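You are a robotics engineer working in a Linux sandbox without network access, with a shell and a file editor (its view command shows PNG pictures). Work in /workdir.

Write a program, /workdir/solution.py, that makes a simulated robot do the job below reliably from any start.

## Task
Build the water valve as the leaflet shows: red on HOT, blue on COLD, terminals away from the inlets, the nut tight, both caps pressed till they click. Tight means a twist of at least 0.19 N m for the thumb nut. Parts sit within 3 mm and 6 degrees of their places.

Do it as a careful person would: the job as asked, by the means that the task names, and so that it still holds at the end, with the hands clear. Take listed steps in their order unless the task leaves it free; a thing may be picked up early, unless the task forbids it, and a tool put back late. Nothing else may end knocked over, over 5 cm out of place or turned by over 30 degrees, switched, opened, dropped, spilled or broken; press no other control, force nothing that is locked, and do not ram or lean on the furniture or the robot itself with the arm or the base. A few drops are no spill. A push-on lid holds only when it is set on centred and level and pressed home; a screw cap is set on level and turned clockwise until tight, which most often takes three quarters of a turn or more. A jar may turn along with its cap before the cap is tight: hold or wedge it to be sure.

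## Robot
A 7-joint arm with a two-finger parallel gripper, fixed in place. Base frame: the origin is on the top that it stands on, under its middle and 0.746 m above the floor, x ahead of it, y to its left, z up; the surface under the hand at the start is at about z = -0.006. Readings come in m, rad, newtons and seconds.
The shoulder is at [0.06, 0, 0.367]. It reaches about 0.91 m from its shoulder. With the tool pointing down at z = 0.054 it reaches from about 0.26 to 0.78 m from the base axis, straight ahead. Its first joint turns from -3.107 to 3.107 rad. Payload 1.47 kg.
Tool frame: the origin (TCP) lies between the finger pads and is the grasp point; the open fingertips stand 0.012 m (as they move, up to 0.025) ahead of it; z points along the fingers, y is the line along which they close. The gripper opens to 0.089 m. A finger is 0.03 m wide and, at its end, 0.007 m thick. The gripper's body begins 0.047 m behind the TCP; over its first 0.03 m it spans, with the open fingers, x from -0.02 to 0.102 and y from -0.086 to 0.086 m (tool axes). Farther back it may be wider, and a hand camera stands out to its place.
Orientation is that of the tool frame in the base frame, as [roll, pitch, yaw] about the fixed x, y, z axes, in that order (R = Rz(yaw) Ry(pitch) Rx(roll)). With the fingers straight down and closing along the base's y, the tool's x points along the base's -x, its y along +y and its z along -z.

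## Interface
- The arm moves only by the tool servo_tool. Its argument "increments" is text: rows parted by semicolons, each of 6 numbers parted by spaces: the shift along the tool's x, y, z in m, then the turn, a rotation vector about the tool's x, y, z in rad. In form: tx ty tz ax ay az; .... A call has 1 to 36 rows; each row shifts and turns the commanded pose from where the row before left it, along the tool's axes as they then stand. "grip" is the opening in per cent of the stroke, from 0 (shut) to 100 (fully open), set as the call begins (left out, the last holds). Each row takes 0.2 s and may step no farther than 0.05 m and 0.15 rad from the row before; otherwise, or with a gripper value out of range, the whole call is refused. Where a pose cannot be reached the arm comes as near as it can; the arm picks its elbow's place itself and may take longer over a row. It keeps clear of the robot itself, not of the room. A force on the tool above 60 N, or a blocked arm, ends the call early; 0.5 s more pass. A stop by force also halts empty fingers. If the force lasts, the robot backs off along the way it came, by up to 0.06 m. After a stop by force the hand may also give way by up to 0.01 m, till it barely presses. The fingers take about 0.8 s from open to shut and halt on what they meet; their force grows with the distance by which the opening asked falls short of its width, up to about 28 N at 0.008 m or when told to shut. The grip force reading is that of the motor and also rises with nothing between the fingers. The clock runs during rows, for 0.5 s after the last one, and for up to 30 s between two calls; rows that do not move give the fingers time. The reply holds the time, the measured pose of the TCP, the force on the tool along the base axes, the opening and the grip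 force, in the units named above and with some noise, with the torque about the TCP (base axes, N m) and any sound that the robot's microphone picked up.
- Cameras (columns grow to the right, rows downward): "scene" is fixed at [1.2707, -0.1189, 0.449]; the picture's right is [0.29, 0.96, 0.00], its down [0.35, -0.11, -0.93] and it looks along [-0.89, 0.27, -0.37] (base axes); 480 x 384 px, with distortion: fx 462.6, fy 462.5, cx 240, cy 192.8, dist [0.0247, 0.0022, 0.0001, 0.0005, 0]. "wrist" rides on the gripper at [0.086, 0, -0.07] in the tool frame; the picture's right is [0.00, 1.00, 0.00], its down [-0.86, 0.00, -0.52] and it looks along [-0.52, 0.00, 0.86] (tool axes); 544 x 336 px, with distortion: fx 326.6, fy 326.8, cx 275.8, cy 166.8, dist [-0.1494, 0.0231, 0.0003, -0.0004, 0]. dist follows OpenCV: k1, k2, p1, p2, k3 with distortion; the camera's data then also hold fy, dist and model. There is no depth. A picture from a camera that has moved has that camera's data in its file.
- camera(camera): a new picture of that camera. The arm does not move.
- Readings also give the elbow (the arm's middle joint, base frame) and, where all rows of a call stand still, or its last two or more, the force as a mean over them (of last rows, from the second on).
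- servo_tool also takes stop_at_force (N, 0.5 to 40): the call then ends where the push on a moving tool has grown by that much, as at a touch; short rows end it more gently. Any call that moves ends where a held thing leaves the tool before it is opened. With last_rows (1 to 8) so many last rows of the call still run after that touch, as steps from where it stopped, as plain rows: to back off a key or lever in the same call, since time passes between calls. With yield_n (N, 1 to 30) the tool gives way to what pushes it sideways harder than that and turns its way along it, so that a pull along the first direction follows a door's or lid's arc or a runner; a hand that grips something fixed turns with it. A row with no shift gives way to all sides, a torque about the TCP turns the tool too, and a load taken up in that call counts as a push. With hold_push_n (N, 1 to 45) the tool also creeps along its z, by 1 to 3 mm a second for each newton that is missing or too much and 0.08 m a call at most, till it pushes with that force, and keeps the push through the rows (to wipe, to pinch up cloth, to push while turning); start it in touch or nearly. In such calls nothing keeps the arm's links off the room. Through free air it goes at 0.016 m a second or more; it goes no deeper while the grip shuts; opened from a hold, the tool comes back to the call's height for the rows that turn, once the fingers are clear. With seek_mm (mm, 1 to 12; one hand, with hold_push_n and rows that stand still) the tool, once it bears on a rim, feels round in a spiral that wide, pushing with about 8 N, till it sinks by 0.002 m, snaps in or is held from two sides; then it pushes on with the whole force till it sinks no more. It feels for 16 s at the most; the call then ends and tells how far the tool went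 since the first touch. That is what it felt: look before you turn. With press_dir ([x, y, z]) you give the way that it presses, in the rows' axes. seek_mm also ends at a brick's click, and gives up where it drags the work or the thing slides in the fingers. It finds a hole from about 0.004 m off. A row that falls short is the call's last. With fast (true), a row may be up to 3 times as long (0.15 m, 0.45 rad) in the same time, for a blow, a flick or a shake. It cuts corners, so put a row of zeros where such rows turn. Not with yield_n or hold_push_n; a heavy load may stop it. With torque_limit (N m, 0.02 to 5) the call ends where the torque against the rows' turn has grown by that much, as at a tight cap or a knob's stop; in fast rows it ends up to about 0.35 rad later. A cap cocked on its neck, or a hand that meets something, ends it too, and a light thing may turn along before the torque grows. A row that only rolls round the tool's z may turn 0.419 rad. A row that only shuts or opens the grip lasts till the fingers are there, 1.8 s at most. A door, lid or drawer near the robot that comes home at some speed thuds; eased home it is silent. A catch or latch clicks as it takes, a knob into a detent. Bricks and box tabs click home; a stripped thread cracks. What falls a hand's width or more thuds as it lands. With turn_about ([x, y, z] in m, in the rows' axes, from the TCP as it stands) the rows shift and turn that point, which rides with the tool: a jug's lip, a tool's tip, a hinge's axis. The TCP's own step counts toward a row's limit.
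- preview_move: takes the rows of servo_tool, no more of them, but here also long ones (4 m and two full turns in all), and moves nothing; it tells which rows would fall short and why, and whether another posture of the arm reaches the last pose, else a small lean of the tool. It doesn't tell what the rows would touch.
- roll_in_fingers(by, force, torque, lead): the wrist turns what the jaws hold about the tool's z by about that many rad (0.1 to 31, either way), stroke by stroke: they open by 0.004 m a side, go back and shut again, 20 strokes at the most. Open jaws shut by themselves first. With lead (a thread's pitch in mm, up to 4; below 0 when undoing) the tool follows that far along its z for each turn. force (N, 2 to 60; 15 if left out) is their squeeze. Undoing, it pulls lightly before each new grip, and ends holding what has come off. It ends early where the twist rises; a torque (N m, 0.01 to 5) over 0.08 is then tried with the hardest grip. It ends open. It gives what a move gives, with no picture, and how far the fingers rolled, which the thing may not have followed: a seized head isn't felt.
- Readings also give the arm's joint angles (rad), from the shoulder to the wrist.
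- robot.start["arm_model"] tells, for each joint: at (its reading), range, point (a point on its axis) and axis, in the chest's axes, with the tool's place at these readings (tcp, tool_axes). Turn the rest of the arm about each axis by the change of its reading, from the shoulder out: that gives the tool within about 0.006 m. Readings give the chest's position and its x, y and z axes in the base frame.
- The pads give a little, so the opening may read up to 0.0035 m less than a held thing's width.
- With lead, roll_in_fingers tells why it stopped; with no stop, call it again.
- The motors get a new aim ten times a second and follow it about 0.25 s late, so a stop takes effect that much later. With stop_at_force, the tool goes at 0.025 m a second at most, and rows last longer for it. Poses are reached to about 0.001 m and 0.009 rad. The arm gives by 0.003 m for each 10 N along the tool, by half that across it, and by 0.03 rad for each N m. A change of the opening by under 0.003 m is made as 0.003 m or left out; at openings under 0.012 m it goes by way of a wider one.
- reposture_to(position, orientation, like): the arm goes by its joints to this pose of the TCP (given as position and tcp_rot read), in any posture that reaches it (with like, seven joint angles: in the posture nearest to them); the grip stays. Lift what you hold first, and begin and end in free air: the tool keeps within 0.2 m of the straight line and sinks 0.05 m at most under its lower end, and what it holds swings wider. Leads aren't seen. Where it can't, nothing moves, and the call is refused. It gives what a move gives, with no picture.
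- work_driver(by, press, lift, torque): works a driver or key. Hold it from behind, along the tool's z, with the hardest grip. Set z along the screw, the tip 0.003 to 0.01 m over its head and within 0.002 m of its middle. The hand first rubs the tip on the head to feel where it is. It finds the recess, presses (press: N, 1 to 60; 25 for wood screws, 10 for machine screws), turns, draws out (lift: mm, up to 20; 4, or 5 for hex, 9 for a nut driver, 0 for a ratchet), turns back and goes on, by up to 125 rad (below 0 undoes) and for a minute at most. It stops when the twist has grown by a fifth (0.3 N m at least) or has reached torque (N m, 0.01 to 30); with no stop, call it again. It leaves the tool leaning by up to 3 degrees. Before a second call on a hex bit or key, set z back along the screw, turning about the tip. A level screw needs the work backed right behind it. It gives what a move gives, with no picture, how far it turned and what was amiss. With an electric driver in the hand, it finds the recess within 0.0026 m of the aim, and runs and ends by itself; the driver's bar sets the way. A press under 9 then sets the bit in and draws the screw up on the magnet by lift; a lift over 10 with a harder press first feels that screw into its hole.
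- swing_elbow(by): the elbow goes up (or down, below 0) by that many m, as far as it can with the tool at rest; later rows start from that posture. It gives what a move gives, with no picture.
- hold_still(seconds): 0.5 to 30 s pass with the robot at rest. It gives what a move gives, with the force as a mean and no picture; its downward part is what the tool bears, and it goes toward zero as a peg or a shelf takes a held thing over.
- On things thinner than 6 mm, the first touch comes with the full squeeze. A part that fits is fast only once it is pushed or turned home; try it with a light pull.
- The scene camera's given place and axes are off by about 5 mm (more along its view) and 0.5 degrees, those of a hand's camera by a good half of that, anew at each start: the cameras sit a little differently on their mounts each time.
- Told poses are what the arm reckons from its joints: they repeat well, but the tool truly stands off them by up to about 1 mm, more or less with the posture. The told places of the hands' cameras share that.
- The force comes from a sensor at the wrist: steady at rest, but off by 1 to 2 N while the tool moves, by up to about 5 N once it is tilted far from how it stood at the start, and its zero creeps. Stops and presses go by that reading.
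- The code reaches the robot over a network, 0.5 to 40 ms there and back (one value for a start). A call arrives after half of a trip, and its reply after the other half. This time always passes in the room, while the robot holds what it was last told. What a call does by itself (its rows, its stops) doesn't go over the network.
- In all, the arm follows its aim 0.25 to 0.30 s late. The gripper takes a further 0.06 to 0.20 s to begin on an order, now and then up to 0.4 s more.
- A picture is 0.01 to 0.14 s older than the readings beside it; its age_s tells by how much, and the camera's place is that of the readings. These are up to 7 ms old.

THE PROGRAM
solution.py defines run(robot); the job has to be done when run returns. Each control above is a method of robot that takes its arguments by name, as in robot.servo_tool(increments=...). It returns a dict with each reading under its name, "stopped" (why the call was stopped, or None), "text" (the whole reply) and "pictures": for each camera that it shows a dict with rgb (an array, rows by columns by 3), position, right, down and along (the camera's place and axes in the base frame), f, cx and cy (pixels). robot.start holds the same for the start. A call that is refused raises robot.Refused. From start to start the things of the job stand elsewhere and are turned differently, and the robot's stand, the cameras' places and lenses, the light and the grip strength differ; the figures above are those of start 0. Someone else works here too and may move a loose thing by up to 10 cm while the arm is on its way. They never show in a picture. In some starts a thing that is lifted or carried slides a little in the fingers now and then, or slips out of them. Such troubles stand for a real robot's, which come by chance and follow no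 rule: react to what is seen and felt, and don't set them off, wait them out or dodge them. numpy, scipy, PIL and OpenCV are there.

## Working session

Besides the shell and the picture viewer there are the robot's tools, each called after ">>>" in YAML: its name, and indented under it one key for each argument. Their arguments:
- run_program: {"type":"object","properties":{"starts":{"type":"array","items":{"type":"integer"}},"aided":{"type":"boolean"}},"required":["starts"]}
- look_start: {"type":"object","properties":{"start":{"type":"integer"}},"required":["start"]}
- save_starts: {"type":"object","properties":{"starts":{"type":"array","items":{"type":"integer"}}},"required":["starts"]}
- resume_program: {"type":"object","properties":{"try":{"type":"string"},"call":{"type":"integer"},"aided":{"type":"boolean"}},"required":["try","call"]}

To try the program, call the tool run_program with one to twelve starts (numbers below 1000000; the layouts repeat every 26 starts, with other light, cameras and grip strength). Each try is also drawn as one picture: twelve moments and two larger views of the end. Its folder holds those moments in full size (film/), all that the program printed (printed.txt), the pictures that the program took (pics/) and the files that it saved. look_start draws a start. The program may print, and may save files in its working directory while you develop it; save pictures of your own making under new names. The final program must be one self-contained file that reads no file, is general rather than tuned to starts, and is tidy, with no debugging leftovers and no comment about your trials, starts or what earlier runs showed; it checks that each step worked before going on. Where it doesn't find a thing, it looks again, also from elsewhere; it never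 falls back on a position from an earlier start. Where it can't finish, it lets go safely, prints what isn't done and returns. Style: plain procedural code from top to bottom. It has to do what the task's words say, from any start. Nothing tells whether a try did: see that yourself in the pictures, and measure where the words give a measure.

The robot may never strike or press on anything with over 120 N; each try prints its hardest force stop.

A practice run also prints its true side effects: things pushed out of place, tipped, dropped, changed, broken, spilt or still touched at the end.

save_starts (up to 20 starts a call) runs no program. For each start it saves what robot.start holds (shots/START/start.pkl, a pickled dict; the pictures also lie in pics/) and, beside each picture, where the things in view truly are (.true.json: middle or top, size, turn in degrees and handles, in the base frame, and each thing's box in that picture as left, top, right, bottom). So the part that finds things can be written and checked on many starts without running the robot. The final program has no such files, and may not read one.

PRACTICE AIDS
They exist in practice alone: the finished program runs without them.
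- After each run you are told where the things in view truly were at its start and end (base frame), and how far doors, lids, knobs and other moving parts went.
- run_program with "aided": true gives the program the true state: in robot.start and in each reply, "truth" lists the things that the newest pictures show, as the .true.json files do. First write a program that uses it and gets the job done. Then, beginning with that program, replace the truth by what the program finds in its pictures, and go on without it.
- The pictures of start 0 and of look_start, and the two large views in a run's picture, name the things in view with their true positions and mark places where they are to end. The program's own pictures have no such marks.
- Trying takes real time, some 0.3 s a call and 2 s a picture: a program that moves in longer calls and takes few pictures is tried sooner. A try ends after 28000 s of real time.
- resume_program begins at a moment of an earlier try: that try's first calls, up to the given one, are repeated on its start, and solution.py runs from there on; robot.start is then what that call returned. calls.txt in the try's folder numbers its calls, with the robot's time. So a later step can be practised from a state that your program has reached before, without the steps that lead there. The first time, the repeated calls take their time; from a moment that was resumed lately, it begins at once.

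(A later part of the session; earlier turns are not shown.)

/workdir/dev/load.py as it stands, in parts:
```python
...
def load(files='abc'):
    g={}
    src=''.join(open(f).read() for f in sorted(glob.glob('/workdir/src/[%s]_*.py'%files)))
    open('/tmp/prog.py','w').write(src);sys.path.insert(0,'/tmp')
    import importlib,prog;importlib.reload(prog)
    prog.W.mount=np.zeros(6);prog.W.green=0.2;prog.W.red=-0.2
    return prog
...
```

```bash
cd /workdir; cat src/c_see.py src/d_move.py
```

```text
# ---------------------------------------------------------------- pictures

def soft(value, width):
    return np.clip(0.5 + value / width, 0, 1)


def fingertip(width):
    """How far the fingertips stand ahead of the TCP."""
    return np.interp(width, (0, 20, 36, 53, 72, 89), (24.4, 25, 24.4, 22.6, 18.5, 12.6))


def prepare(shot, tool, width):
    """Turns a wrist picture into layers of edge direction and of colour class."""
    told = frame(np.multiply(shot['position'], 1000))
    told[:3, :3] = Rotation.from_matrix(np.transpose([shot['right'], shot['down'], shot['along']])).as_matrix()
    pic = SimpleNamespace(told=told, focal=np.array([shot['f'], shot.get('fy', shot['f'])]),
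                          centre=np.array([shot['cx'], shot['cy']]), dist=np.array(shot.get('dist', np.zeros(5)), float))
    rgb = np.asarray(shot['rgb'], np.float32)
    pic.open = np.ones(rgb.shape[:2], np.uint8)
    for side in (-1, 1):
        finger = np.vstack([grid((-18, 18), (width / 2 - 3, width / 2 + out), [fingertip(width) - back])
                            for out, back in ((11, -2), (34, 45), (50, 80))]) * (1, side, 1)
        cv2.fillConvexPoly(pic.open, cv2.convexHull(project(pic, apply(tool, finger)).astype(np.int32)), 0)

    logs = np.log(cv2.GaussianBlur(rgb, (0, 0), 0.9) + 6)
    red, blue = logs[..., 0] - logs[..., 1], logs[..., 2] - logs[..., 1]
    green = -0.6 * red - 0.4 * blue
    sample = (green > 0.07) & (red < -0.05) & (blue < 0.08) & (pic.open > 0)
    if sample.mean() > 0.03:
        W.green, W.red = np.median(green[sample]), np.median(red[sample])
    table = soft(green / W.green - 0.52, 0.3) * soft(red / W.red - 0.35, 0.3) * soft(0.24 - blue, 0.1)
    thing = 1 - table
    glint = soft(rgb.min(2) - 215, 30) * 0.7
    classes = [table, thing, soft(red - 0.3, 0.2), soft(blue - red - 0.5, 0.2) * soft(blue - 0.14, 0.1),
               thing * np.maximum(soft(-blue - 0.3, 0.2), glint),
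               thing * soft(0.3 - abs(red), 0.15) * soft(0.4 - abs(blue), 0.15)]

    sharp = cv2.GaussianBlur(rgb, (0, 0), 0.6)
    shade = np.dstack([np.log(sharp + 15), 2 * green])
    dx, dy = (cv2.Scharr(shade, -1, i, 1 - i, scale=1 / 32) for i in (1, 0))
    xx, yy, xy = (dx * dx).sum(2), (dy * dy).sum(2), (dx * dy).sum(2)
    total = xx + yy + 0.06 ** 2
    layers = np.stack([(xx - yy) / total, 2 * xy / total] + classes).astype(np.float16)
    pic.layers = np.pad(layers, ((0, 0), (BORDER, BORDER), (BORDER, BORDER)))
    pic.tones = 2 * sharp - sharp.mean(2, keepdims=True)
    return pic


def camera(pic, mount=None):
    mount = W.mount if mount is None else mount
    return pic.told @ shifted(np.eye(4), mount[:3], mount[3:] / 1000)


def project(pic, points, mount=None):
    seen = local(camera(pic, mount), points)
    x, y = (seen[..., i] / np.maximum(seen[..., 2], 5) for i in (0, 1))
    k1, k2, p1, p2, k3 = pic.dist
    r2 = np.minimum(x * x + y * y, 2)
    scale = 1 + r2 * (k1 + r2 * (k2 + r2 * k3)) + 2 * (p1 * y + p2 * x)
    return np.stack([x * scale + p2 * r2, y * scale + p1 * r2], -1) * pic.focal + pic.centre


def unproject(pic, pixel, height):
    """The point at that height which a pixel shows."""
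    flat = ((np.asarray(pixel, float) - pic.centre) / pic.focal).reshape(1, 1, 2)
    eye = camera(pic)
    ray = eye[:3, :3] @ np.append(cv2.undistortPoints(flat, np.eye(3), pic.dist), 1)
    return eye[:3, 3] + ray * (height - eye[2, 3]) / min(ray[2], -0.05)


def shown(pic, pixels, margin=2):
    """Which pixels lie in the picture and not behind the fingers."""
    size = np.array(pic.open.shape[::-1])
    col, row = np.clip(np.rint(pixels), 0, size - 1).astype(int).T
    return ((pixels >= margin) & (pixels < size - margin)).all(-1) & (pic.open[row, col] > 0)


def layer_at(pic, layer, pixels):
    col, row = np.clip(np.rint(pixels) + BORDER, 0, np.array(pic.layers.shape[:0:-1]) - 1).astype(int).T
    return pic.layers[layer, row, col].astype(float)


def edges_in(pic, kind, pose, spacing):
    """The shape's edge points, their pixels, their normals in the picture and their weights."""
    eye = camera(pic)[:3, 3]
    pitch = spacing * np.linalg.norm(eye - pose[:3, 3]) / pic.focal[0]
    points, along, weight = outline(kind, pose, eye, pitch * (2 if kind == 'valve' else 1))
    pixels, ahead = project(pic, apply(pose, [points, points + 0.1 * along]))
    normal = (ahead - pixels)[:, ::-1] * (1, -1)
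    return points, pixels, normal / (np.linalg.norm(normal, axis=1, keepdims=True) + 1e-9), weight


def sweep(pic, layer, pixels, weight, reach):
    """A weighted sum of a layer over the pixels, for each shift of them by up to reach."""
    windows = sliding_window_view(pic.layers[layer], (2 * reach + 1, 2 * reach + 1))
    col, row = np.clip(np.rint(pixels) + BORDER - reach, 0, np.array(windows.shape[1::-1]) - 1).astype(int).T
    return np.einsum('i,ijk->jk', weight.astype(np.float32), windows[row, col].astype(np.float32))


def match(pic, kind, pose, reach, on_table=True):
    """Slides a shape by up to reach pixels; gives the best score, 0 to 1, and the pose there."""
    _, pixels, normal, weight = edges_in(pic, kind, pose, 2)
    weight = weight / weight[weight > 0].sum()
    edge = (sweep(pic, EDGE_COS, pixels, weight * (normal[:, 0] ** 2 - normal[:, 1] ** 2), reach)
            + sweep(pic, EDGE_SIN, pixels, weight * 2 * normal[:, 0] * normal[:, 1], reach))

    corner = np.floor(pixels.min(0)) - 8
    canvas = np.zeros(np.minimum(pixels.max(0) - corner + 9, 900).astype(int)[::-1], np.uint8)
    patches = pieces(kind, pose) + [(None, apply(pose, circle(x, y, z1 if pose[2, 2] > 0 else z0, r, 16)[:, :3]))
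                                    for x, y, z0, z1, r in SHAPES[kind].get('holes', ()) if r < 10]
    for paint, points in patches:
        shape = cv2.convexHull(np.rint((project(pic, points) - corner) * 8).astype(np.int32))
        cv2.fillConvexPoly(canvas, shape, paint or 1, shift=3)
    outside = cv2.distanceTransform(np.uint8(canvas == 0), cv2.DIST_L2, 3)
    canvas[(outside > 2) & (outside < 5) & on_table] = TABLE
    shares = {}
    for paint in np.unique(canvas[canvas > 1]):
        spots = np.argwhere(canvas == paint)[:, ::-1] + corner
        spots = spots[::len(spots) // 90 + 1]
        shares[paint] = sweep(pic, paint, spots, np.full(len(spots), 1 / len(spots)), reach)
    around = 0.4 + 0.6 * shares.pop(TABLE, 1)
    score = np.sqrt(np.maximum(edge, 0) * sum(shares.values()) / max(len(shares), 1) * around)

    best = np.unravel_index(score.argmax(), score.shape)
    centre = middle(kind, pose)
    return score[best], shifted(pose, unproject(pic, project(pic, centre) + best[::-1] - reach, centre[2]) - centre)


def nearest_edges(pic, pixels, normal, reach):
    """How far along each normal the clearest nearby edge lies, and how strong it is."""
    steps = np.arange(-reach - 1, reach + 1.01, 0.25)
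    profile = 0
    for aside in (-1, 0, 1):
        spots = (pixels + aside * normal[:, ::-1] * (1, -1))[:, None] + normal[:, None] * steps[:, None]
        profile += cv2.remap(pic.tones, spots.astype(np.float32), None, cv2.INTER_CUBIC, borderMode=cv2.BORDER_REPLICATE) / 3
    rise = np.linalg.norm(profile[:, 6:] - profile[:, :-6], axis=2)
    before, here, after, steps = rise[:, :-2], rise[:, 1:-1], rise[:, 2:], steps[4:-4]
    merit = np.sqrt(here) * ((here >= before) & (here > after)) * np.exp(-0.7 * (steps / reach) ** 2)
    best = np.arange(len(merit)), merit.argmax(1)
    finer = 0.125 * (before - after)[best] / np.minimum((before - 2 * here + after)[best], -1e-6)
    return steps[best[1]] + np.clip(finer, -0.2, 0.2), merit[best] ** 2


def refine(pics, kind, pose, free, reaches=(3, 2, 1.5)):
    """Fits a shape's edges to pictures. free lists what may change: 0 to 2 its place, 3 to 5 its
    turn, 6 to 11 the camera's mounting. Gives the pose; the mounting is kept in W."""
    free = list(free)
    for reach in reaches:
        found = []
        for pic in pics:
            points, pixels, normal, weight = edges_in(pic, kind, pose, 2)
            offset, strength = nearest_edges(pic, pixels, normal, reach)
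            good = (strength > 4) & (weight > 0) & shown(pic, pixels, 4)
            found.append((pic, points[good], (pixels + normal * offset[:, None])[good], normal[good]))

        def changed(values):
            change = np.zeros(12)
            change[free] = values
            return shifted(pose, change[:3], change[3:6] / 50), W.mount + change[6:]

        def misfit(values):
            new, mount = changed(values)
            return np.concatenate([((project(pic, apply(new, points), mount) - pixels) * normal).sum(1)
                                   for pic, points, pixels, normal in found] + [0.05 * values])

        pose, W.mount = changed(least_squares(misfit, np.zeros(len(free)), loss='cauchy', f_scale=reach / 4,
                                              max_nfev=10, xtol=1e-3, ftol=1e-4).x)
    return pose


def blobs(pic, paint, radius, height, count):
    """The places at that height where the picture best shows a patch of that colour and radius."""
    size = radius * pic.focal[0] / np.linalg.norm(unproject(pic, pic.centre, height) - camera(pic)[:3, 3])
    layer, table = (pic.layers[i, BORDER:-BORDER, BORDER:-BORDER].astype(np.float32) for i in (paint, TABLE))
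    inner, outer = (int(size * factor) | 1 for factor in (1.5, 4))
    patch = cv2.GaussianBlur(cv2.blur(layer * pic.open, (inner, inner)), (0, 0), 1 + size / 8)
    merit = (patch - cv2.blur(layer, (outer, outer))) * cv2.blur(table, (outer + 8, outer + 8))
    peaks = np.argwhere((merit == cv2.dilate(merit, np.ones((inner + 6, inner + 6)))) & (merit > 0.06))
    peaks = peaks[np.argsort(-merit[tuple(peaks.T)])[:count]]
    return [unproject(pic, peak[::-1], height) for peak in peaks], size


# ---------------------------------------------------------------- moving

def hand(place, heading, tilt=0.0):
    """A tool pose. The camera looks toward the heading; a tilt above 0 swings the fingers that way."""
    return frame(place, heading, PI - tilt)


def tilt_of(pose):
    return np.arctan2(-pose[2, 0], -pose[2, 2])


def inward(place):
    """The heading from a place to the shoulder."""
    return np.arctan2(place[1], place[0] - SHOULDER[0]) + PI


def polar(pose):
    """A tool pose as distance, direction to the shoulder, height, turn of the wrist and tilt."""
    place = pose[:3, 3]
    return np.array([np.hypot(*(place - SHOULDER)[:2]), inward(place), place[2],
                     wrap(yaw_of(pose) - inward(place)), tilt_of(pose)])


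def from_polar(distance, direction, height, turn=0.0, tilt=0.0):
    place = (SHOULDER[0] - distance * np.cos(direction), -distance * np.sin(direction), height)
    return hand(place, direction + turn, tilt)


def posture(pose):
    """Joint angles, elbow up, for a tool pose, and whether the pose is within reach."""
    wrist = apply(pose, (0, 0, -246.8)) - SHOULDER
    swing = np.arctan2(wrist[1], wrist[0])
    out = np.array([np.cos(swing), np.sin(swing), 0])
    slant = np.arctan2(pose[:3, 2] @ out, -pose[2, 2])
    ahead, above = wrist @ out - 76 * np.cos(slant), wrist[2] - 76 * np.sin(slant)
    span, upper, fore = np.hypot(ahead, above), 297.7, 351.2
    elbow = np.arccos(np.clip((upper ** 2 + fore ** 2 - span ** 2) / (2 * upper * fore), -1, 1))
    lift = np.arccos(np.clip((upper ** 2 + span ** 2 - fore ** 2) / (2 * upper * span), -1, 1))
    second, fourth = np.arctan2(ahead, above) - lift - 0.1773, PI + 0.3998 - elbow
    roll = -wrap(yaw_of(pose) - swing - PI)
    joints = [swing, second, 0.0, fourth, 0.0, PI - slant - second - fourth, roll]
    return joints, 158 < span < 640 and abs(roll) < 2.85 and second > -0.75


def hand_points():
    """Points on the outside of the gripper's body, its camera and the wrist, in the tool frame."""
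    return np.vstack([grid((-20, 20), (-86, -43, 0, 43, 86), (-77, -47)), grid((60, 102), (-18, 18), (-90, -47)),
                      grid((-15, 15), (-60, 60), (-20,))] + [circle(0, 0, z, 50, 8)[:, :3] for z in (-110, -170, -230, -290)])


def room(points):
    """How far points are from the leaflet and the robot's stand."""
    gaps = box_gap(STAND, points)
    if W.leaflet is not None:
        near = local(W.leaflet, points)
        sheet = 0.454 * near[..., 2] - 0.891 * near[..., 1]
        gaps = np.minimum(gaps, np.maximum(box_gap((-210, 210, 0, 400, -50, 265), near), sheet))
    return gaps


def note(reply):
    """Keeps the readings of a reply."""
    W.reply, W.width = reply, reply['width'] * 1000
    W.tool = frame(np.multiply(reply['position'], 1000))
    W.tool[:3, :3] = Rotation.from_euler('xyz', reply['tcp_rot']).as_matrix()
    W.aim = W.tool
    return reply


def servo(rows, **options):
    text = '; '.join(' '.join(f'{value:.6f}' for value in row) for row in rows)
    return note(W.robot.servo_tool(increments=text, **options))


def slide(goal, step=35.0, pause=0, opening=None, **options):
    """Moves the tool in a straight line; gives why it stopped early, or None."""
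    start = W.aim
    way = goal[:3, 3] - start[:3, 3]
    turn = Rotation.from_matrix(between(start, goal)[:3, :3]).as_rotvec()
    count = int(min(max(np.linalg.norm(way) / step, np.linalg.norm(turn) / 0.12) + 1, 36 - pause))
    rows = [np.append(Rotation.from_rotvec(-turn * i / count).apply(way @ start[:3, :3] / 1000), turn) / count
            for i in range(count)]
    if opening is not None:
        options['grip'] = float(np.clip(opening / 0.89, 0, 100))
    stopped = servo(rows + [np.zeros(6)] * pause, **options)['stopped']
    if not stopped and np.linalg.norm(W.tool[:3, 3] - goal[:3, 3]) < 15:
        W.aim = goal
    elif stopped and "row's line" in stopped:
        W.aim = shifted(start, way * ((W.tool[:3, 3] - start[:3, 3]) @ way) / max(way @ way, 1e-9))
    return stopped


def set_fingers(opening):
    slide(W.aim, pause=2, opening=opening)


def swing(goal):
    """Moves the arm by its joints."""
    stopped = note(W.robot.reposture_to(
        position=(goal[:3, 3] / 1000).tolist(), like=[float(angle) for angle in posture(goal)[0]],
        orientation=Rotation.from_matrix(goal[:3, :3]).as_euler('xyz').tolist()))['stopped']
    if stopped:
        raise Trouble(stopped)
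    W.aim = goal


def drawn_back(pose, height):
    """The pose drawn back along the fingers until it is at least that high over the table."""
    return pose @ frame((0, 0, max(W.table + height - pose[2, 3], 0) / pose[2, 2]))


def overhead(pose):
    """A pose above the given one from which the hand and its load pass over the valve."""
    where = polar(drawn_back(pose, 85))
    where[2] = max(where[2], W.table + CRUISE)
    for _ in range(20):
        if not posture(from_polar(*where[:3], 0, where[4]))[1]:
            where[0] += 5 * np.sign(450 - where[0])
    return from_polar(*where)


def travel(goal):
    """Takes the hand up and then, round the leaflet, to above the goal."""
    start, end = overhead(W.aim), overhead(goal)
    if start[2, 3] > W.aim[2, 3] + 12:
        if abs(tilt_of(W.aim)) > 0.05:
            slide(drawn_back(W.aim, 85))
        slide(start)
    points = np.vstack([hand_points(), grid((-25, 25), (-50, 50), (50,))])
    needed = min(25, room(apply(start, points)).min() - 3, room(apply(end, points)).min() - 3)
    first, last = polar(start), polar(end)
    half = (first + last) / 2
    routes = [[]] + [[half + (back, aside, 0, 0, 0)] for back in (0, -70, -140) for aside in (0, -0.2, 0.2, -0.4, 0.4)]
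    routes += [[np.where(np.arange(5) == 2, W.table + height, ends) for ends in (first, last)] for height in (260, 350)]
    for route in routes:
        stops = [first, *route, last]
        path = [from_polar(*where) for a, b in zip(stops, stops[1:]) for where in np.linspace(a, b, 14)]
        if all(posture(from_polar(*stop))[1] for stop in route) and min(room(apply(pose, points)).min() for pose in path) >= needed:
            break
    for stop in route:
        swing(from_polar(*stop))
    swing(end)


def picture():
    pic = prepare(W.robot.camera(camera='wrist')['pictures']['wrist'], W.tool, W.width)
    W.pics.append(pic)
    return pic


def picture_from(pose):
    travel(pose)
    slide(pose, pause=1, opening=89)
    return picture()


def view_down(place, height):
    """A tool pose at that height over the table from which the camera looks down at a place."""
    distance = np.hypot(place[0] - SHOULDER[0], place[1])
    eye = np.clip(distance + 30, 430, 640)
    slant = np.arctan2(eye - distance, height + 100)
    pose = from_polar(eye, inward(place), 0, 0, slant - 0.5) @ frame((-86, 0, 70))
    pose[2, 3] = W.table + height
    return pose
```

```bash
cd /workdir; cat src/e_find.py src/z_run.py; cat dev/build.py dev/tail.py dev/load.py dev/ts.py
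```

```text
# ---------------------------------------------------------------- finding things

def best_of(results):
    return max(results, key=lambda result: result[0], default=(0, None))


def find_valve():
    """Looks over the table from high up until the valve shows."""
    found = []
    for direction in (0, 0.45, -0.45, 0.9, -0.9):
        pic = picture_from(from_polar(380, PI + direction, 390, 0, -0.5))
        for place in blobs(pic, THING, 65, W.table + 15, 3)[0]:
            poses = [frame(place - 15 * UP, yaw) @ frame((0, 27, 0)) for yaw in np.arange(60) * PI / 30]
            _, pose = best_of(match(pic, 'valve', pose, 24) for pose in poses)
            pose = refine([pic], 'valve', match(pic, 'valve', pose, 24)[1], (0, 1, 5))
            found.append((match(pic, 'valve', pose, 1)[0], pose))
        score, W.valve = best_of(found)
        print('valve', round(float(score), 2))  #D
        if score > 0.45:
            return
    if score < 0.35:
        raise Trouble('the valve was not found')


def survey(height):
    """Pictures of the table all round the valve."""
    spots = [(-330, -190), (-330, 60), (-110, 60), (-110, -190), (110, -190), (110, 60), (330, 60), (330, -190)]
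    return [picture_from(view_down(apply(W.valve, (x, y, 0)), height)) for x, y in spots]


def find_leaflet():
    """Finds the front edge of the leaflet as the border of the table that no picture shows."""
    cells = grid(np.arange(-700, 700, 5), np.arange(-200, 700, 5), (0,))
    bare, seen = np.zeros(len(cells)), np.zeros(len(cells), bool)
    for pic in W.pics:
        pixels = project(pic, apply(W.valve, cells))
        visible = shown(pic, pixels)
        bare, seen = np.maximum(bare, layer_at(pic, TABLE, pixels) * visible), seen | visible
    bare = ((2 * bare - 1) * seen).reshape(280, 180)
    rim = grid(np.arange(-225, 226, 10), np.arange(-15, 140, 10), (0,))
    offset = box_gap((-210, 210, 0, 400, -99, 99), rim)
    rim, sign = rim[abs(offset) < 20], np.sign(offset[abs(offset) < 20])
    places = grid(np.arange(-300, 301, 5), np.arange(50, 400, 5), (0,))
    found = []
    for yaw in np.arange(-0.7, 0.71, 0.025):
        index = np.rint((places[:, None] + apply(frame(yaw=yaw), rim) + (700, 200, 0)) / 5).astype(int)
        scores = bare[index[..., 0], index[..., 1]] @ sign / len(sign)
        found.append((scores.max(), W.valve @ frame(places[scores.argmax()], yaw)))
    score, W.leaflet = best_of(found)
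    print('leaflet', round(float(score), 2), between(W.valve, W.leaflet)[:2, 3].round(), round(yaw_of(between(W.valve, W.leaflet)), 2))  #D


def valve_heading():
    """The heading along the valve's row of cups that suits the wrist better."""
    return min((yaw_of(W.valve), yaw_of(W.valve) + PI), key=lambda heading: abs(wrap(heading - inward(W.valve[:3, 3]))))


def fit_valve(pics):
    """Fits the valve's pose and the camera's mounting to pictures taken from several sides."""
    for _ in range(2):
        poses = [refine([pic], 'valve', match(pic, 'valve', W.valve, 30)[1], (0, 1, 2, 5), (7, 5, 3)) for pic in pics]
        effect = np.vstack([np.hstack([np.eye(3), -pic.told[:3, :2]]) for pic in pics])
        offsets = np.ravel([pose[:3, 3] - W.valve[:3, 3] for pose in poses])
        change = least_squares(lambda values: effect @ values - offsets, np.zeros(5), loss='soft_l1').x
        turn = np.median([yaw_of(between(W.valve, pose)) for pose in poses])
        W.valve = shifted(W.valve, change[:3], turn * UP)
        W.mount[:2] += change[3:]
    W.valve = refine(pics, 'valve', W.valve, (0, 1, 2, 5, 6, 7, 9, 10, 11), (4, 3, 2))
    if np.median([match(pic, 'valve', W.valve, 0)[0] for pic in pics]) < 0.4:
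        raise Trouble('the valve could not be measured')


def measure_valve():
    """Finds the valve's pose and the camera's mounting together, from close pictures and one touch."""
    pics = []
    target = apply(W.valve, (0, -25, 35))
    for turn, height in ((-2.7, 180), (-2, 240), (-1.3, 175), (-0.6, 240), (0, 150), (0.6, 240), (1.3, 175), (2, 240), (2.7, 180)):
        pose = hand((*target[:2], W.table + height), inward(target) + turn) @ frame((0.4 * height - 75, 0, 0))
        if posture(pose)[1] and room(apply(pose, hand_points())).min() > 25:
            pics.append(picture_from(pose))
    fit_valve(pics)
    W.table = W.valve[2, 3]

    rim = hand(apply(W.valve, (SIDES[0], -63.7, 60 + fingertip(0))), valve_heading())
    travel(rim)
    slide(shifted(rim, 20 * UP), opening=0, pause=4)
    if not slide(shifted(rim, -15 * UP), step=1, stop_at_force=3):
        raise Trouble('the valve was not felt where it was seen')
    rise = W.tool[2, 3] - rim[2, 3]
    W.mount[:3] += rise * pics[0].told[2, :3]
    W.valve = refine(pics, 'valve', shifted(W.valve, rise * UP), (0, 1, 5, 6, 7, 8, 9, 10, 11), (2, 1.5))
    W.table = W.valve[2, 3]
    print('measured', W.valve[:3, 3].round(1), round(yaw_of(W.valve), 3), 'mount', W.mount.round(1), 'rise', round(rise, 1), [round(float(match(pic, 'valve', W.valve, 0)[0]), 2) for pic in pics])  #D


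def is_round(kind):
    return 'boxes' not in SHAPES[kind]


def upright(pose):
    return pose[2, 2] > 0.9


def resting_poses(kind, fallen):
    """The ways in which a part can rest on the table, with its middle over the origin."""
    poses = []
    for lean in PARTS[kind].leans if fallen else (0,):
        yaws = [0] if is_round(kind) and lean in (0, PI) else np.arange(24) * PI / (24 if kind == 'yoke plate' else 12)
        spins = (0,) if is_round(kind) or not lean else (-0.35, PI / 2, PI + 0.35)
        for pose in (frame(yaw=yaw, lean=lean, spin=spin) for yaw in yaws for spin in spins):
            poses.append(shifted(pose, (*-middle(kind, pose)[:2], W.table - hull(kind, pose)[:, 2].min())))
    if kind == 'yoke plate':
        poses = [frame((0, 0, W.table + (0 if fallen else 12)), yaw) for yaw in np.arange(24) * PI / 24]
    return poses


def settle(pics, kind, pose):
    """A part's pose fitted along the table."""
    return refine(pics, kind, pose, (0, 1) if is_round(kind) and abs(pose[2, 2]) > 0.99 else (0, 1, 5))


def on_worktop(place):
    x, y, _ = local(W.valve, place)
    return (abs(x) < 600 and -450 < y < 320 and not (abs(x) < 80 and -86 < y < 32)
            and room(np.array([*place[:2], W.table])) > -25)


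def search(pics, kind, fallen=False):
    """Where the pictures show such a part on the table: scores and poses, the best first."""
    paint, radius, height = PARTS[kind].patch
    poses, found = resting_poses(kind, fallen), []
    for pic in pics:
        places, size = blobs(pic, paint, radius, W.table + (min(height, radius) if fallen else height), 8)
        for place in filter(on_worktop, places):
            if any(score > 0.45 and np.linalg.norm((middle(kind, pose) - place)[:2]) < 15 for score, pose in found):
                continue
            score, pose = best_of(match(pic, kind, shifted(pose, (*place[:2], 0)), int(min(size + 4, 30))) for pose in poses)
            views = [view for view in pics if shown(view, project(view, hull(kind, pose))).all()]
            if score > 0.3 and views:
                pose = settle([pic], kind, pose)
                scores = sorted(match(view, kind, pose, 2)[0] for view in views)
                found.append((np.mean(scores[len(scores) // 3:]), pose))
    found.sort(key=lambda result: -result[0])
    return [(score, pose) for i, (score, pose) in enumerate(found) if all(apart(pose, other) > 12 for _, other in found[:i])]


def run(robot):
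    vars(W).update(robot=robot, mount=np.zeros(6), table=-6.0, green=0.2, red=-0.2, pics=[], leaflet=None)
    note(robot.start)
    slide(shifted(W.aim, max(390 - W.aim[2, 3], 0) * UP), opening=89)
    find_valve()
    survey(335)
    find_leaflet()
    measure_valve()
    travel(W.aim)
import sys,glob,re
src=''.join(open(f).read() for f in sorted(glob.glob('/workdir/src/[a-z]_*.py')))
if 'final' in sys.argv:
    src=''.join(l for l in src.splitlines(True) if not l.rstrip().endswith('#D'))
else:
    src=''.join((l.replace('print(','dprint(',1) if l.rstrip().endswith('#D') else l) for l in src.splitlines(True))
    for f in sys.argv[1:]: src+='\n'+open(f).read()
    src+=open('/workdir/dev/tail.py').read()
compile(src,'s','exec');open('/workdir/solution.py','w').write(src);print(len(src.splitlines()),'lines')


import pickle as _pk, time as _time, traceback as _tb, sys as _sys
_LOG = []
_run = run
class _Spy:
    def __init__(self, robot):
        self._r = robot; self.start = robot.start; self.Refused = robot.Refused; self.n = 0
    def __getattr__(self, name):
        f = getattr(self._r, name)
        def call(**k):
            self.n += 1
            st = []; fr = _sys._getframe(1)
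            while fr and fr.f_code.co_name != 'run': st.append('%s:%d' % (fr.f_code.co_name, fr.f_lineno)); fr = fr.f_back
            try: r = f(**k)
            except Exception as e:
                _LOG.append((self.n, name, k, {'refused': str(e)}, st, None)); raise
            q = {a: b for a, b in r.items() if a != 'pictures'}
            if name == 'camera': q['shot'] = {a: b for a, b in r['pictures'][k['camera']].items() if a != 'rgb'}
            _LOG.append((self.n, name, k, q, st, _state() if name == 'camera' else None))
            return r
        return call
def _state():
    import copy
    return copy.deepcopy({a: b for a, b in vars(W).items() if a not in ('robot', 'pics', 'reply')})
_out = open('dev.txt', 'w')
def dprint(*a):
    print('#%d' % W.robot.n, *a, file=_out, flush=True)
def run(robot):
    np.set_printoptions(suppress=True, linewidth=200, precision=2)
    t = _time.time(); c = _time.process_time()
    try: _run(_Spy(robot))
    except Exception as e: print('CRASH', repr(e), [(f.name, f.lineno) for f in _tb.extract_tb(e.__traceback__)])
    _pk.dump((_LOG, _state()), open('log.pkl', 'wb'))
    print('real %d cpu %d' % (_time.time() - t, _time.process_time() - c))
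import sys,glob,pickle,time,numpy as np,cv2
def load(files='abc'):
    g={}
    src=''.join(open(f).read() for f in sorted(glob.glob('/workdir/src/[%s]_*.py'%files)))
    open('/tmp/prog.py','w').write(src);sys.path.insert(0,'/tmp')
    import importlib,prog;importlib.reload(prog)
    prog.W.mount=np.zeros(6);prog.W.green=0.2;prog.W.red=-0.2
    return prog
def topic(P,r,m):
    T=np.eye(4);T[:3,:3]=P.Rotation.from_euler('xyz',m['tcp_rot']).as_matrix();T[:3,3]=np.array(m['position'])*1000
    p=P.prepare(r['pictures']['wrist'],T,m['width']*1000);p.rgb=r['pictures']['wrist']['rgb'];p.truth=r.get('truth');p.T=T;return p
def draw(P,pic,items,scale=1.5):
    im=cv2.resize(pic.rgb[...,::-1].copy(),None,fx=scale,fy=scale,interpolation=cv2.INTER_CUBIC)
    for kind,pose,label in items:
        _,px,_,w=P.edges_in(pic,kind,pose,2)
        for q in px[w>0]:
            if abs(q).max()<3000: cv2.circle(im,tuple(np.round((q+.5)*scale-.5).astype(int).tolist()),0 if scale<2.5 else 1,(255,0,255),-1)
        if label and abs(px).max()<3000: cv2.putText(im,label,tuple((px.min(0)*scale).astype(int).tolist()),0,0.4,(0,255,255),1)
    return im
def loadrun(P,name,upto=10**9,only=None):
    d=glob.glob('/workdir/runs/'+name)[0];L,st=pickle.load(open(d+'/log.pkl','rb'))
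    files=sorted(glob.glob(d+'/pics/*_wrist.png'),key=lambda f:int(f.split('/')[-1].split('_')[0]))
    files=files[len(files)-sum(1 for l in L if l[1]=='camera'):];pics=[];m=None;i=0;truth=[]
    vars(P.W).update(st)
    for n,name,k,q,stk,s in L:
        if n>upto: break
        for t in q.get('truth') or []:
            if not any(t['name']==o['name'] and np.linalg.norm(np.subtract(t['centre'],o['centre']))<0.005 for o in truth): truth.append(t)
        if name=='camera':
            if only is None or only(n,stk):
                shot=dict(q['shot'],rgb=cv2.imread(files[i])[...,::-1]);p=topic(P,{'pictures':{'wrist':shot},'truth':q.get('truth')},m);p.n=n;p.stk=stk;p.state=s;pics.append(p)
            i+=1
        elif 'position' in q: m=q
    P.W.pics=pics
    return pics,truth
NAMES={'valve diaphragm':'diaphragm','valve plunger':'plunger','red dust cap':'red cap','blue dust cap':'blue cap'}
def tpos(t):
    c=np.array(t['centre'][:2])*1000;a=np.radians(t['yaw'])
    return c+7.5*np.array([np.sin(a),-np.cos(a)]) if 'sol' in t['name'] else c
np.set_printoptions(suppress=True,linewidth=220,precision=2)
from load import *
from multiprocessing import Pool
P=load('abcde');W=P.W;cv2.setNumThreads(1)
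def f(d):
    r=d.split('/')[-1]
    pics,tr=loadrun(P,r);W.valve,W.mount=pickle.load(open(d+'/cal.pkl','rb'));W.table=W.valve[2,3]
    out={};t0=time.time()
    for kind in P.PARTS:
        res=P.search(pics,kind);row=[]
        for sc,pose in res:
            t=min((t for t in tr if t['name']!='plate rest'),key=lambda t:np.linalg.norm(tpos(t)-pose[:2,3]));e=np.linalg.norm(tpos(t)-pose[:2,3])
            dy=P.wrap(np.radians(t['yaw'])-P.yaw_of(pose))
            if 'yoke' in kind: dy=P.wrap(2*dy)/2
            row.append((float(sc),NAMES.get(t['name'],t['name']) if e<50 else '?',e,dy,pose))
        out[kind]=row
    return r,out,time.time()-t0
if __name__=='__main__':
    with Pool(2) as p: R=p.map(f,sorted(glob.glob('/workdir/runs/01[123]_*')))
    pickle.dump(R,open('/tmp/R.pkl','wb'));print('time',np.mean([t for _,_,t in R]))
    for kind in P.PARTS:
        n=sum(k==kind for k,_,_ in P.STEPS);good=[];bad=[];miss=[];err=[]
        for r,o,_ in R:
            g=[x for x in o[kind] if x[1]==kind and x[2]<5];good+=[(round(x[0],2),r[9:]) for x in g];err+=[(x[2],0 if P.is_round(kind) else abs(x[3])) for x in g]
            bad+=[(round(x[0],2),r[9:],x[1]) for x in o[kind] if not(x[1]==kind and x[2]<5)]
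            if len(g)<n: miss.append(r)
        print(kind,'miss',miss,'med',np.median([g[0] for g in good]),'low',sorted(good)[:3],'maxerr',np.max(err,0),'\n    bad',sorted(bad)[::-1][:5])
```

View /workdir/start0/pics/000_scene.png

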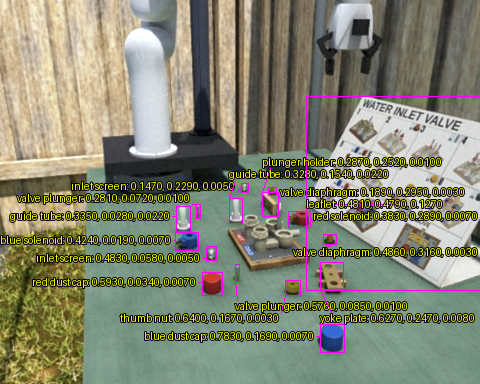

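```bash
cd /workdir; ls runs | tr '\n' ' '; cat dev/e6.py | head -150; cat dev/calls.py dev/mont.py; ls runs/012_start104 runs/012_start104/*/ | head -60
```

```text
003_start1 004_start0 005_start0 006_start0 007_start0 008_start0 009_start1 009_start14 009_start17 009_start2 009_start20 009_start3 009_start4 009_start5 009_start6 009_start7 009_start8 009_start9 010_start18 010_start6 011_start18 011_start19 011_start24 011_start25 012_start104 012_start105 012_start106 012_start107 012_start108 012_start109 012_start110 012_start111 012_start112 012_start113 012_start114 013_start115 013_start116 013_start117 013_start118 013_start119 013_start120 013_start121 013_start124 013_start125 013_start126 013_start127 def cm(p,R=None,pad=0,step=0.04,**k):
    p0,R0=S['cmd'];R=R0 if R is None else R;p=np.array(p,float)
    r=servo(rows_to(p0,R0,p,R,step)+[np.zeros(6)]*pad,**k)
    if r['stopped'] and "row's line" in r['stopped']:
        d=(p-p0)/np.linalg.norm(p-p0);S['cmd']=(p0+d*((pose(r)[0]-p0)@d),R)
    else: S['cmd']=pose(r) if r['stopped'] else (p,R)
    return r
KN={'stopped','text','time_s','position','tcp_rot','contact_force','torque','width','grasp_force','joint angles','elbow',"joints allow a turn about the tool's z of",'chest position','chest axes','truth','pictures'}
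def show(tag,r,ref):
    print('  ',tag,((np.array(r['position'])-ref)*1000).round(1),'F',r['contact_force'],'w',r['width'],r['grasp_force'],(r['stopped'] or '')[:170],{k:v for k,v in r.items() if k not in KN})
def things(): return S['r']['truth']
def near(n,c):
    l=[t for t in things() if t['name']==n]
    return min(l,key=lambda t:np.linalg.norm(np.array(t['centre'])-c)) if l else None
def run(robot):
    S['robot']=robot;S['r']=robot.start;S['cmd']=pose(robot.start)
    cm([*S['cmd'][0][:2],0.38])
    for az in(0.9,0.3,-0.3,-0.9):
        rp([0.06+0.42*np.cos(az),0.42*np.sin(az),0.34],az+np.pi,-0.1);servo([np.zeros(6)]);snap('high')
    for az in(-0.5,0,0.5):
        rp([0.06+0.68*np.cos(az),0.68*np.sin(az),0.34],az+np.pi,-0.45);servo([np.zeros(6)]);snap('high')
    rp([0.42,0.0,0.34],np.pi);snap('s','scene');servo([np.zeros(6)]);snap('high');servo([np.zeros(6)])
    T0=list(things());T=min(t['foot_top_z'][0] for t in T0)
    spec={'valve diaphragm':(9,13),'valve plunger':(17,8),'guide tube':(36,13),'red solenoid':(22,32),'blue solenoid':(22,32),'yoke plate':(12.5,26),'thumb nut':(9,25),'inlet screen':(11.5,19),'red dust cap':(8,32),'blue dust cap':(8,32)}
    mid=np.mean([t['centre'] for t in T0 if t['name'] in spec],0);rp([*mid[:2],0.32],azim(mid)+np.pi);rp([*mid[:2],0.2],azim(mid)+np.pi)
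    def axis(t):
        c=np.array(t['centre'][:2]);a=np.radians(t['yaw'])
        return c+0.0075*np.array([np.sin(a),-np.cos(a)]) if 'sol' in t['name'] else c
    known=[dict(t) for t in T0]
    def moved(tag,skip=None):
        for k in known:
            t=near(k['name'],k['centre'])
            if t and k is not skip and 0.004<np.linalg.norm(np.array(t['centre'])-k['centre'])<0.12 and all(np.linalg.norm(np.array(t['centre'])-o['centre'])>0.003 for o in known):
                print('MOVED',tag,k['name'],k['centre'],k['yaw'],t['centre'],t['yaw'],t['tilt'],'tcp',S['r']['position'],S['r']['time_s']);k.update(t)
    for n,(g,w) in spec.items():
        for k in [k for k in known if k['name']==n]:
            c=axis(k);r=np.hypot(c[0]-0.06,c[1])
            if not 0.27<r<0.68: continue
            hh=azim(c)+np.pi
            if n=='yoke plate': hh=hh+(np.radians(k['yaw'])-hh+np.pi/2)%np.pi-np.pi/2
            p=np.array([*c,0.17]);rp(p,hh);S['cmd']=(p,down(hh));moved('above')
            c=axis(k);cm([*c,0.17],grip=100,pad=1);snap(n+' A');cm([*c,0.09],pad=1);snap(n+' B');moved('low');c=axis(k);p[:2]=c
            z=T+g/1000+0.025
            cm([*c,z+0.04],grip=(w+12)/0.89,pad=1);moved('lower')
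            r=cm([*c,z],step=0.02);moved('down')
            r=cm(S['cmd'][0],grip=0,pad=2);snap(n+' C')
            t=near(n,k['centre']);p0,R0=pose(S['r']);o0=R0.T@(t['centre']-p0)
            def chk(tag):
                t=near(n,S['r']['position']);p1,R1=pose(S['r'])
                if t is None: print('GONE',n,tag,S['r']['width'],S['r']['stopped']);return
                o=(R1.T@(t['centre']-p1)-o0)*1000
                print('SLID' if np.linalg.norm(o)>1.8 or t['tilt'] else 'held',n,tag,o.round(1),t['tilt'],t['centre'],S['r']['position'],S['r']['width'],S['r']['stopped'],S['r'].get('heard'))
            cm(p);chk('up')
            rp([*mid[:2],0.18],azim(mid)+np.pi);chk('carry');servo([np.zeros(6)]);snap(n+' D')
            rp(p,hh);S['cmd']=(p,down(hh));chk('back');snap(n+' E')
            if S['r']['width']>0.004:
                cm([*c,z+0.015]);chk('low');cm([*c,z-0.004],step=0.004,stop_at_force=3)
            cm(S['cmd'][0],grip=(w+12)/0.89,pad=1);cm(p)
            t=near(n,k['centre'])
            if t:k.update(t)
    dump()
import pickle,sys,numpy as np,glob
np.set_printoptions(suppress=True,linewidth=220,precision=2)
d=glob.glob('/workdir/runs/'+sys.argv[1])[0];L,st=pickle.load(open(d+'/log.pkl','rb'))
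a,b=(int(sys.argv[2]),int(sys.argv[3])) if len(sys.argv)>3 else (len(L)-int(sys.argv[2]),len(L))
for n,name,k,q,stk,_ in L:
    if not a<=n<=b: continue
    o={x:(round(y,1) if isinstance(y,float) else y) for x,y in k.items() if x not in('increments','position','like','orientation','camera')}
    w='<'.join(s.split(':')[0] for s in stk if not s.startswith(('servo','slide','swing','picture:')))[:48]
    if 'refused' in q: print(n,name,w,'REFUSED',q['refused'],np.array(k.get('position',0))*1000,np.array(k.get('like',0)))
    elif name=='camera': print(n,'cam',w)
    else: print(n,name[:5],w,o or '',(np.array(q['position'])*1000).round(1),'w%.1f'%(q['width']*1000),'F',np.array(q['contact_force']).round(0),q.get('heard') or '',(q['stopped'] or '')[:45],np.array(q['joint angles']) if 'q' in sys.argv else '')
import sys,cv2,numpy as np,glob
def mont(files,out,cols=3,scale=1.0,crop=None):
    ims=[]
    for f in files:
        im=cv2.imread(f) if isinstance(f,str) else f
        if crop: im=im[crop[1]:crop[3],crop[0]:crop[2]]
        im=cv2.resize(im,None,fx=scale,fy=scale,interpolation=cv2.INTER_CUBIC)
        if isinstance(f,str): cv2.putText(im,f.split('/')[-1][:-4],(4,16),0,0.5,(0,255,255),1)
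        ims.append(im)
    h=max(i.shape[0] for i in ims);w=max(i.shape[1] for i in ims)
    ims=[cv2.copyMakeBorder(i,0,h-i.shape[0],0,w-i.shape[1],0) for i in ims]
    while len(ims)%cols: ims.append(np.zeros_like(ims[0]))
    cv2.imwrite(out,np.vstack([np.hstack(ims[i:i+cols]) for i in range(0,len(ims),cols)]))
if __name__=='__main__':
    mont(sys.argv[3:],'/tmp/m.png',int(sys.argv[1]),float(sys.argv[2]))
runs/012_start104:
cal.pkl
calls.txt
dev.txt
film
film.png
log.pkl
pics
printed.txt
solution.py

runs/012_start104/film/:
00_0s.png
01_5s.png
02_21s.png
03_27s.png
04_32s.png
05_43s.png
06_49s.png
07_63s.png
08_69s.png
09_75s.png
10_89s.png
11_91s.png

runs/012_start104/pics/:
000_scene.json
000_scene.png
000_wrist.json
000_wrist.png
005_wrist.json
005_wrist.png
008_wrist.json
008_wrist.png
012_wrist.json
012_wrist.png
016_wrist.json
016_wrist.png
020_wrist.json
020_wrist.png
024_wrist.json
024_wrist.png
027_wrist.json
027_wrist.png
031_wrist.json
031_wrist.png
034_wrist.json
034_wrist.png
038_wrist.json
038_wrist.png
041_wrist.json
041_wrist.png
044_wrist.json
044_wrist.png
048_wrist.json
048_wrist.png
052_wrist.json
052_wrist.png
055_wrist.json
055_wrist.png
```

```bash
cd /workdir/dev; python3 mont.py 3 0.9 $(ls ../runs/012_start108/pics/*_wrist.png | sed -n '2,13p'); cat > /tmp/lay.py <<'E'
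import sys;sys.path.insert(0,'/workdir/dev')
from load import *
P=load('abcde');W=P.W
d='/workdir/runs/012_start108';L,st=pickle.load(open(d+'/log.pkl','rb'))
for n,name,k,q,stk,s in L:
    if q.get('truth'): t=q['truth']
print(t[0]); print(set(x['name'] for n,name,k,q,stk,s in L for x in q.get('truth') or []))
E
python3 /tmp/lay.py
```

```text
{'name': 'valve diaphragm', 'centre': [0.378, 0.227, 0.001], 'size': [0.024, 0.024, 0.017], 'yaw': -110.0, 'tilt': 0, 'foot_top_z': [-0.008, 0.009]}
{'plate rest', 'red solenoid', 'valve diaphragm', 'valve plunger', 'blue solenoid', 'blue dust cap', 'guide tube', 'thumb nut', 'leaflet', 'plunger holder', 'red dust cap', 'yoke plate', 'inlet screen'}
```

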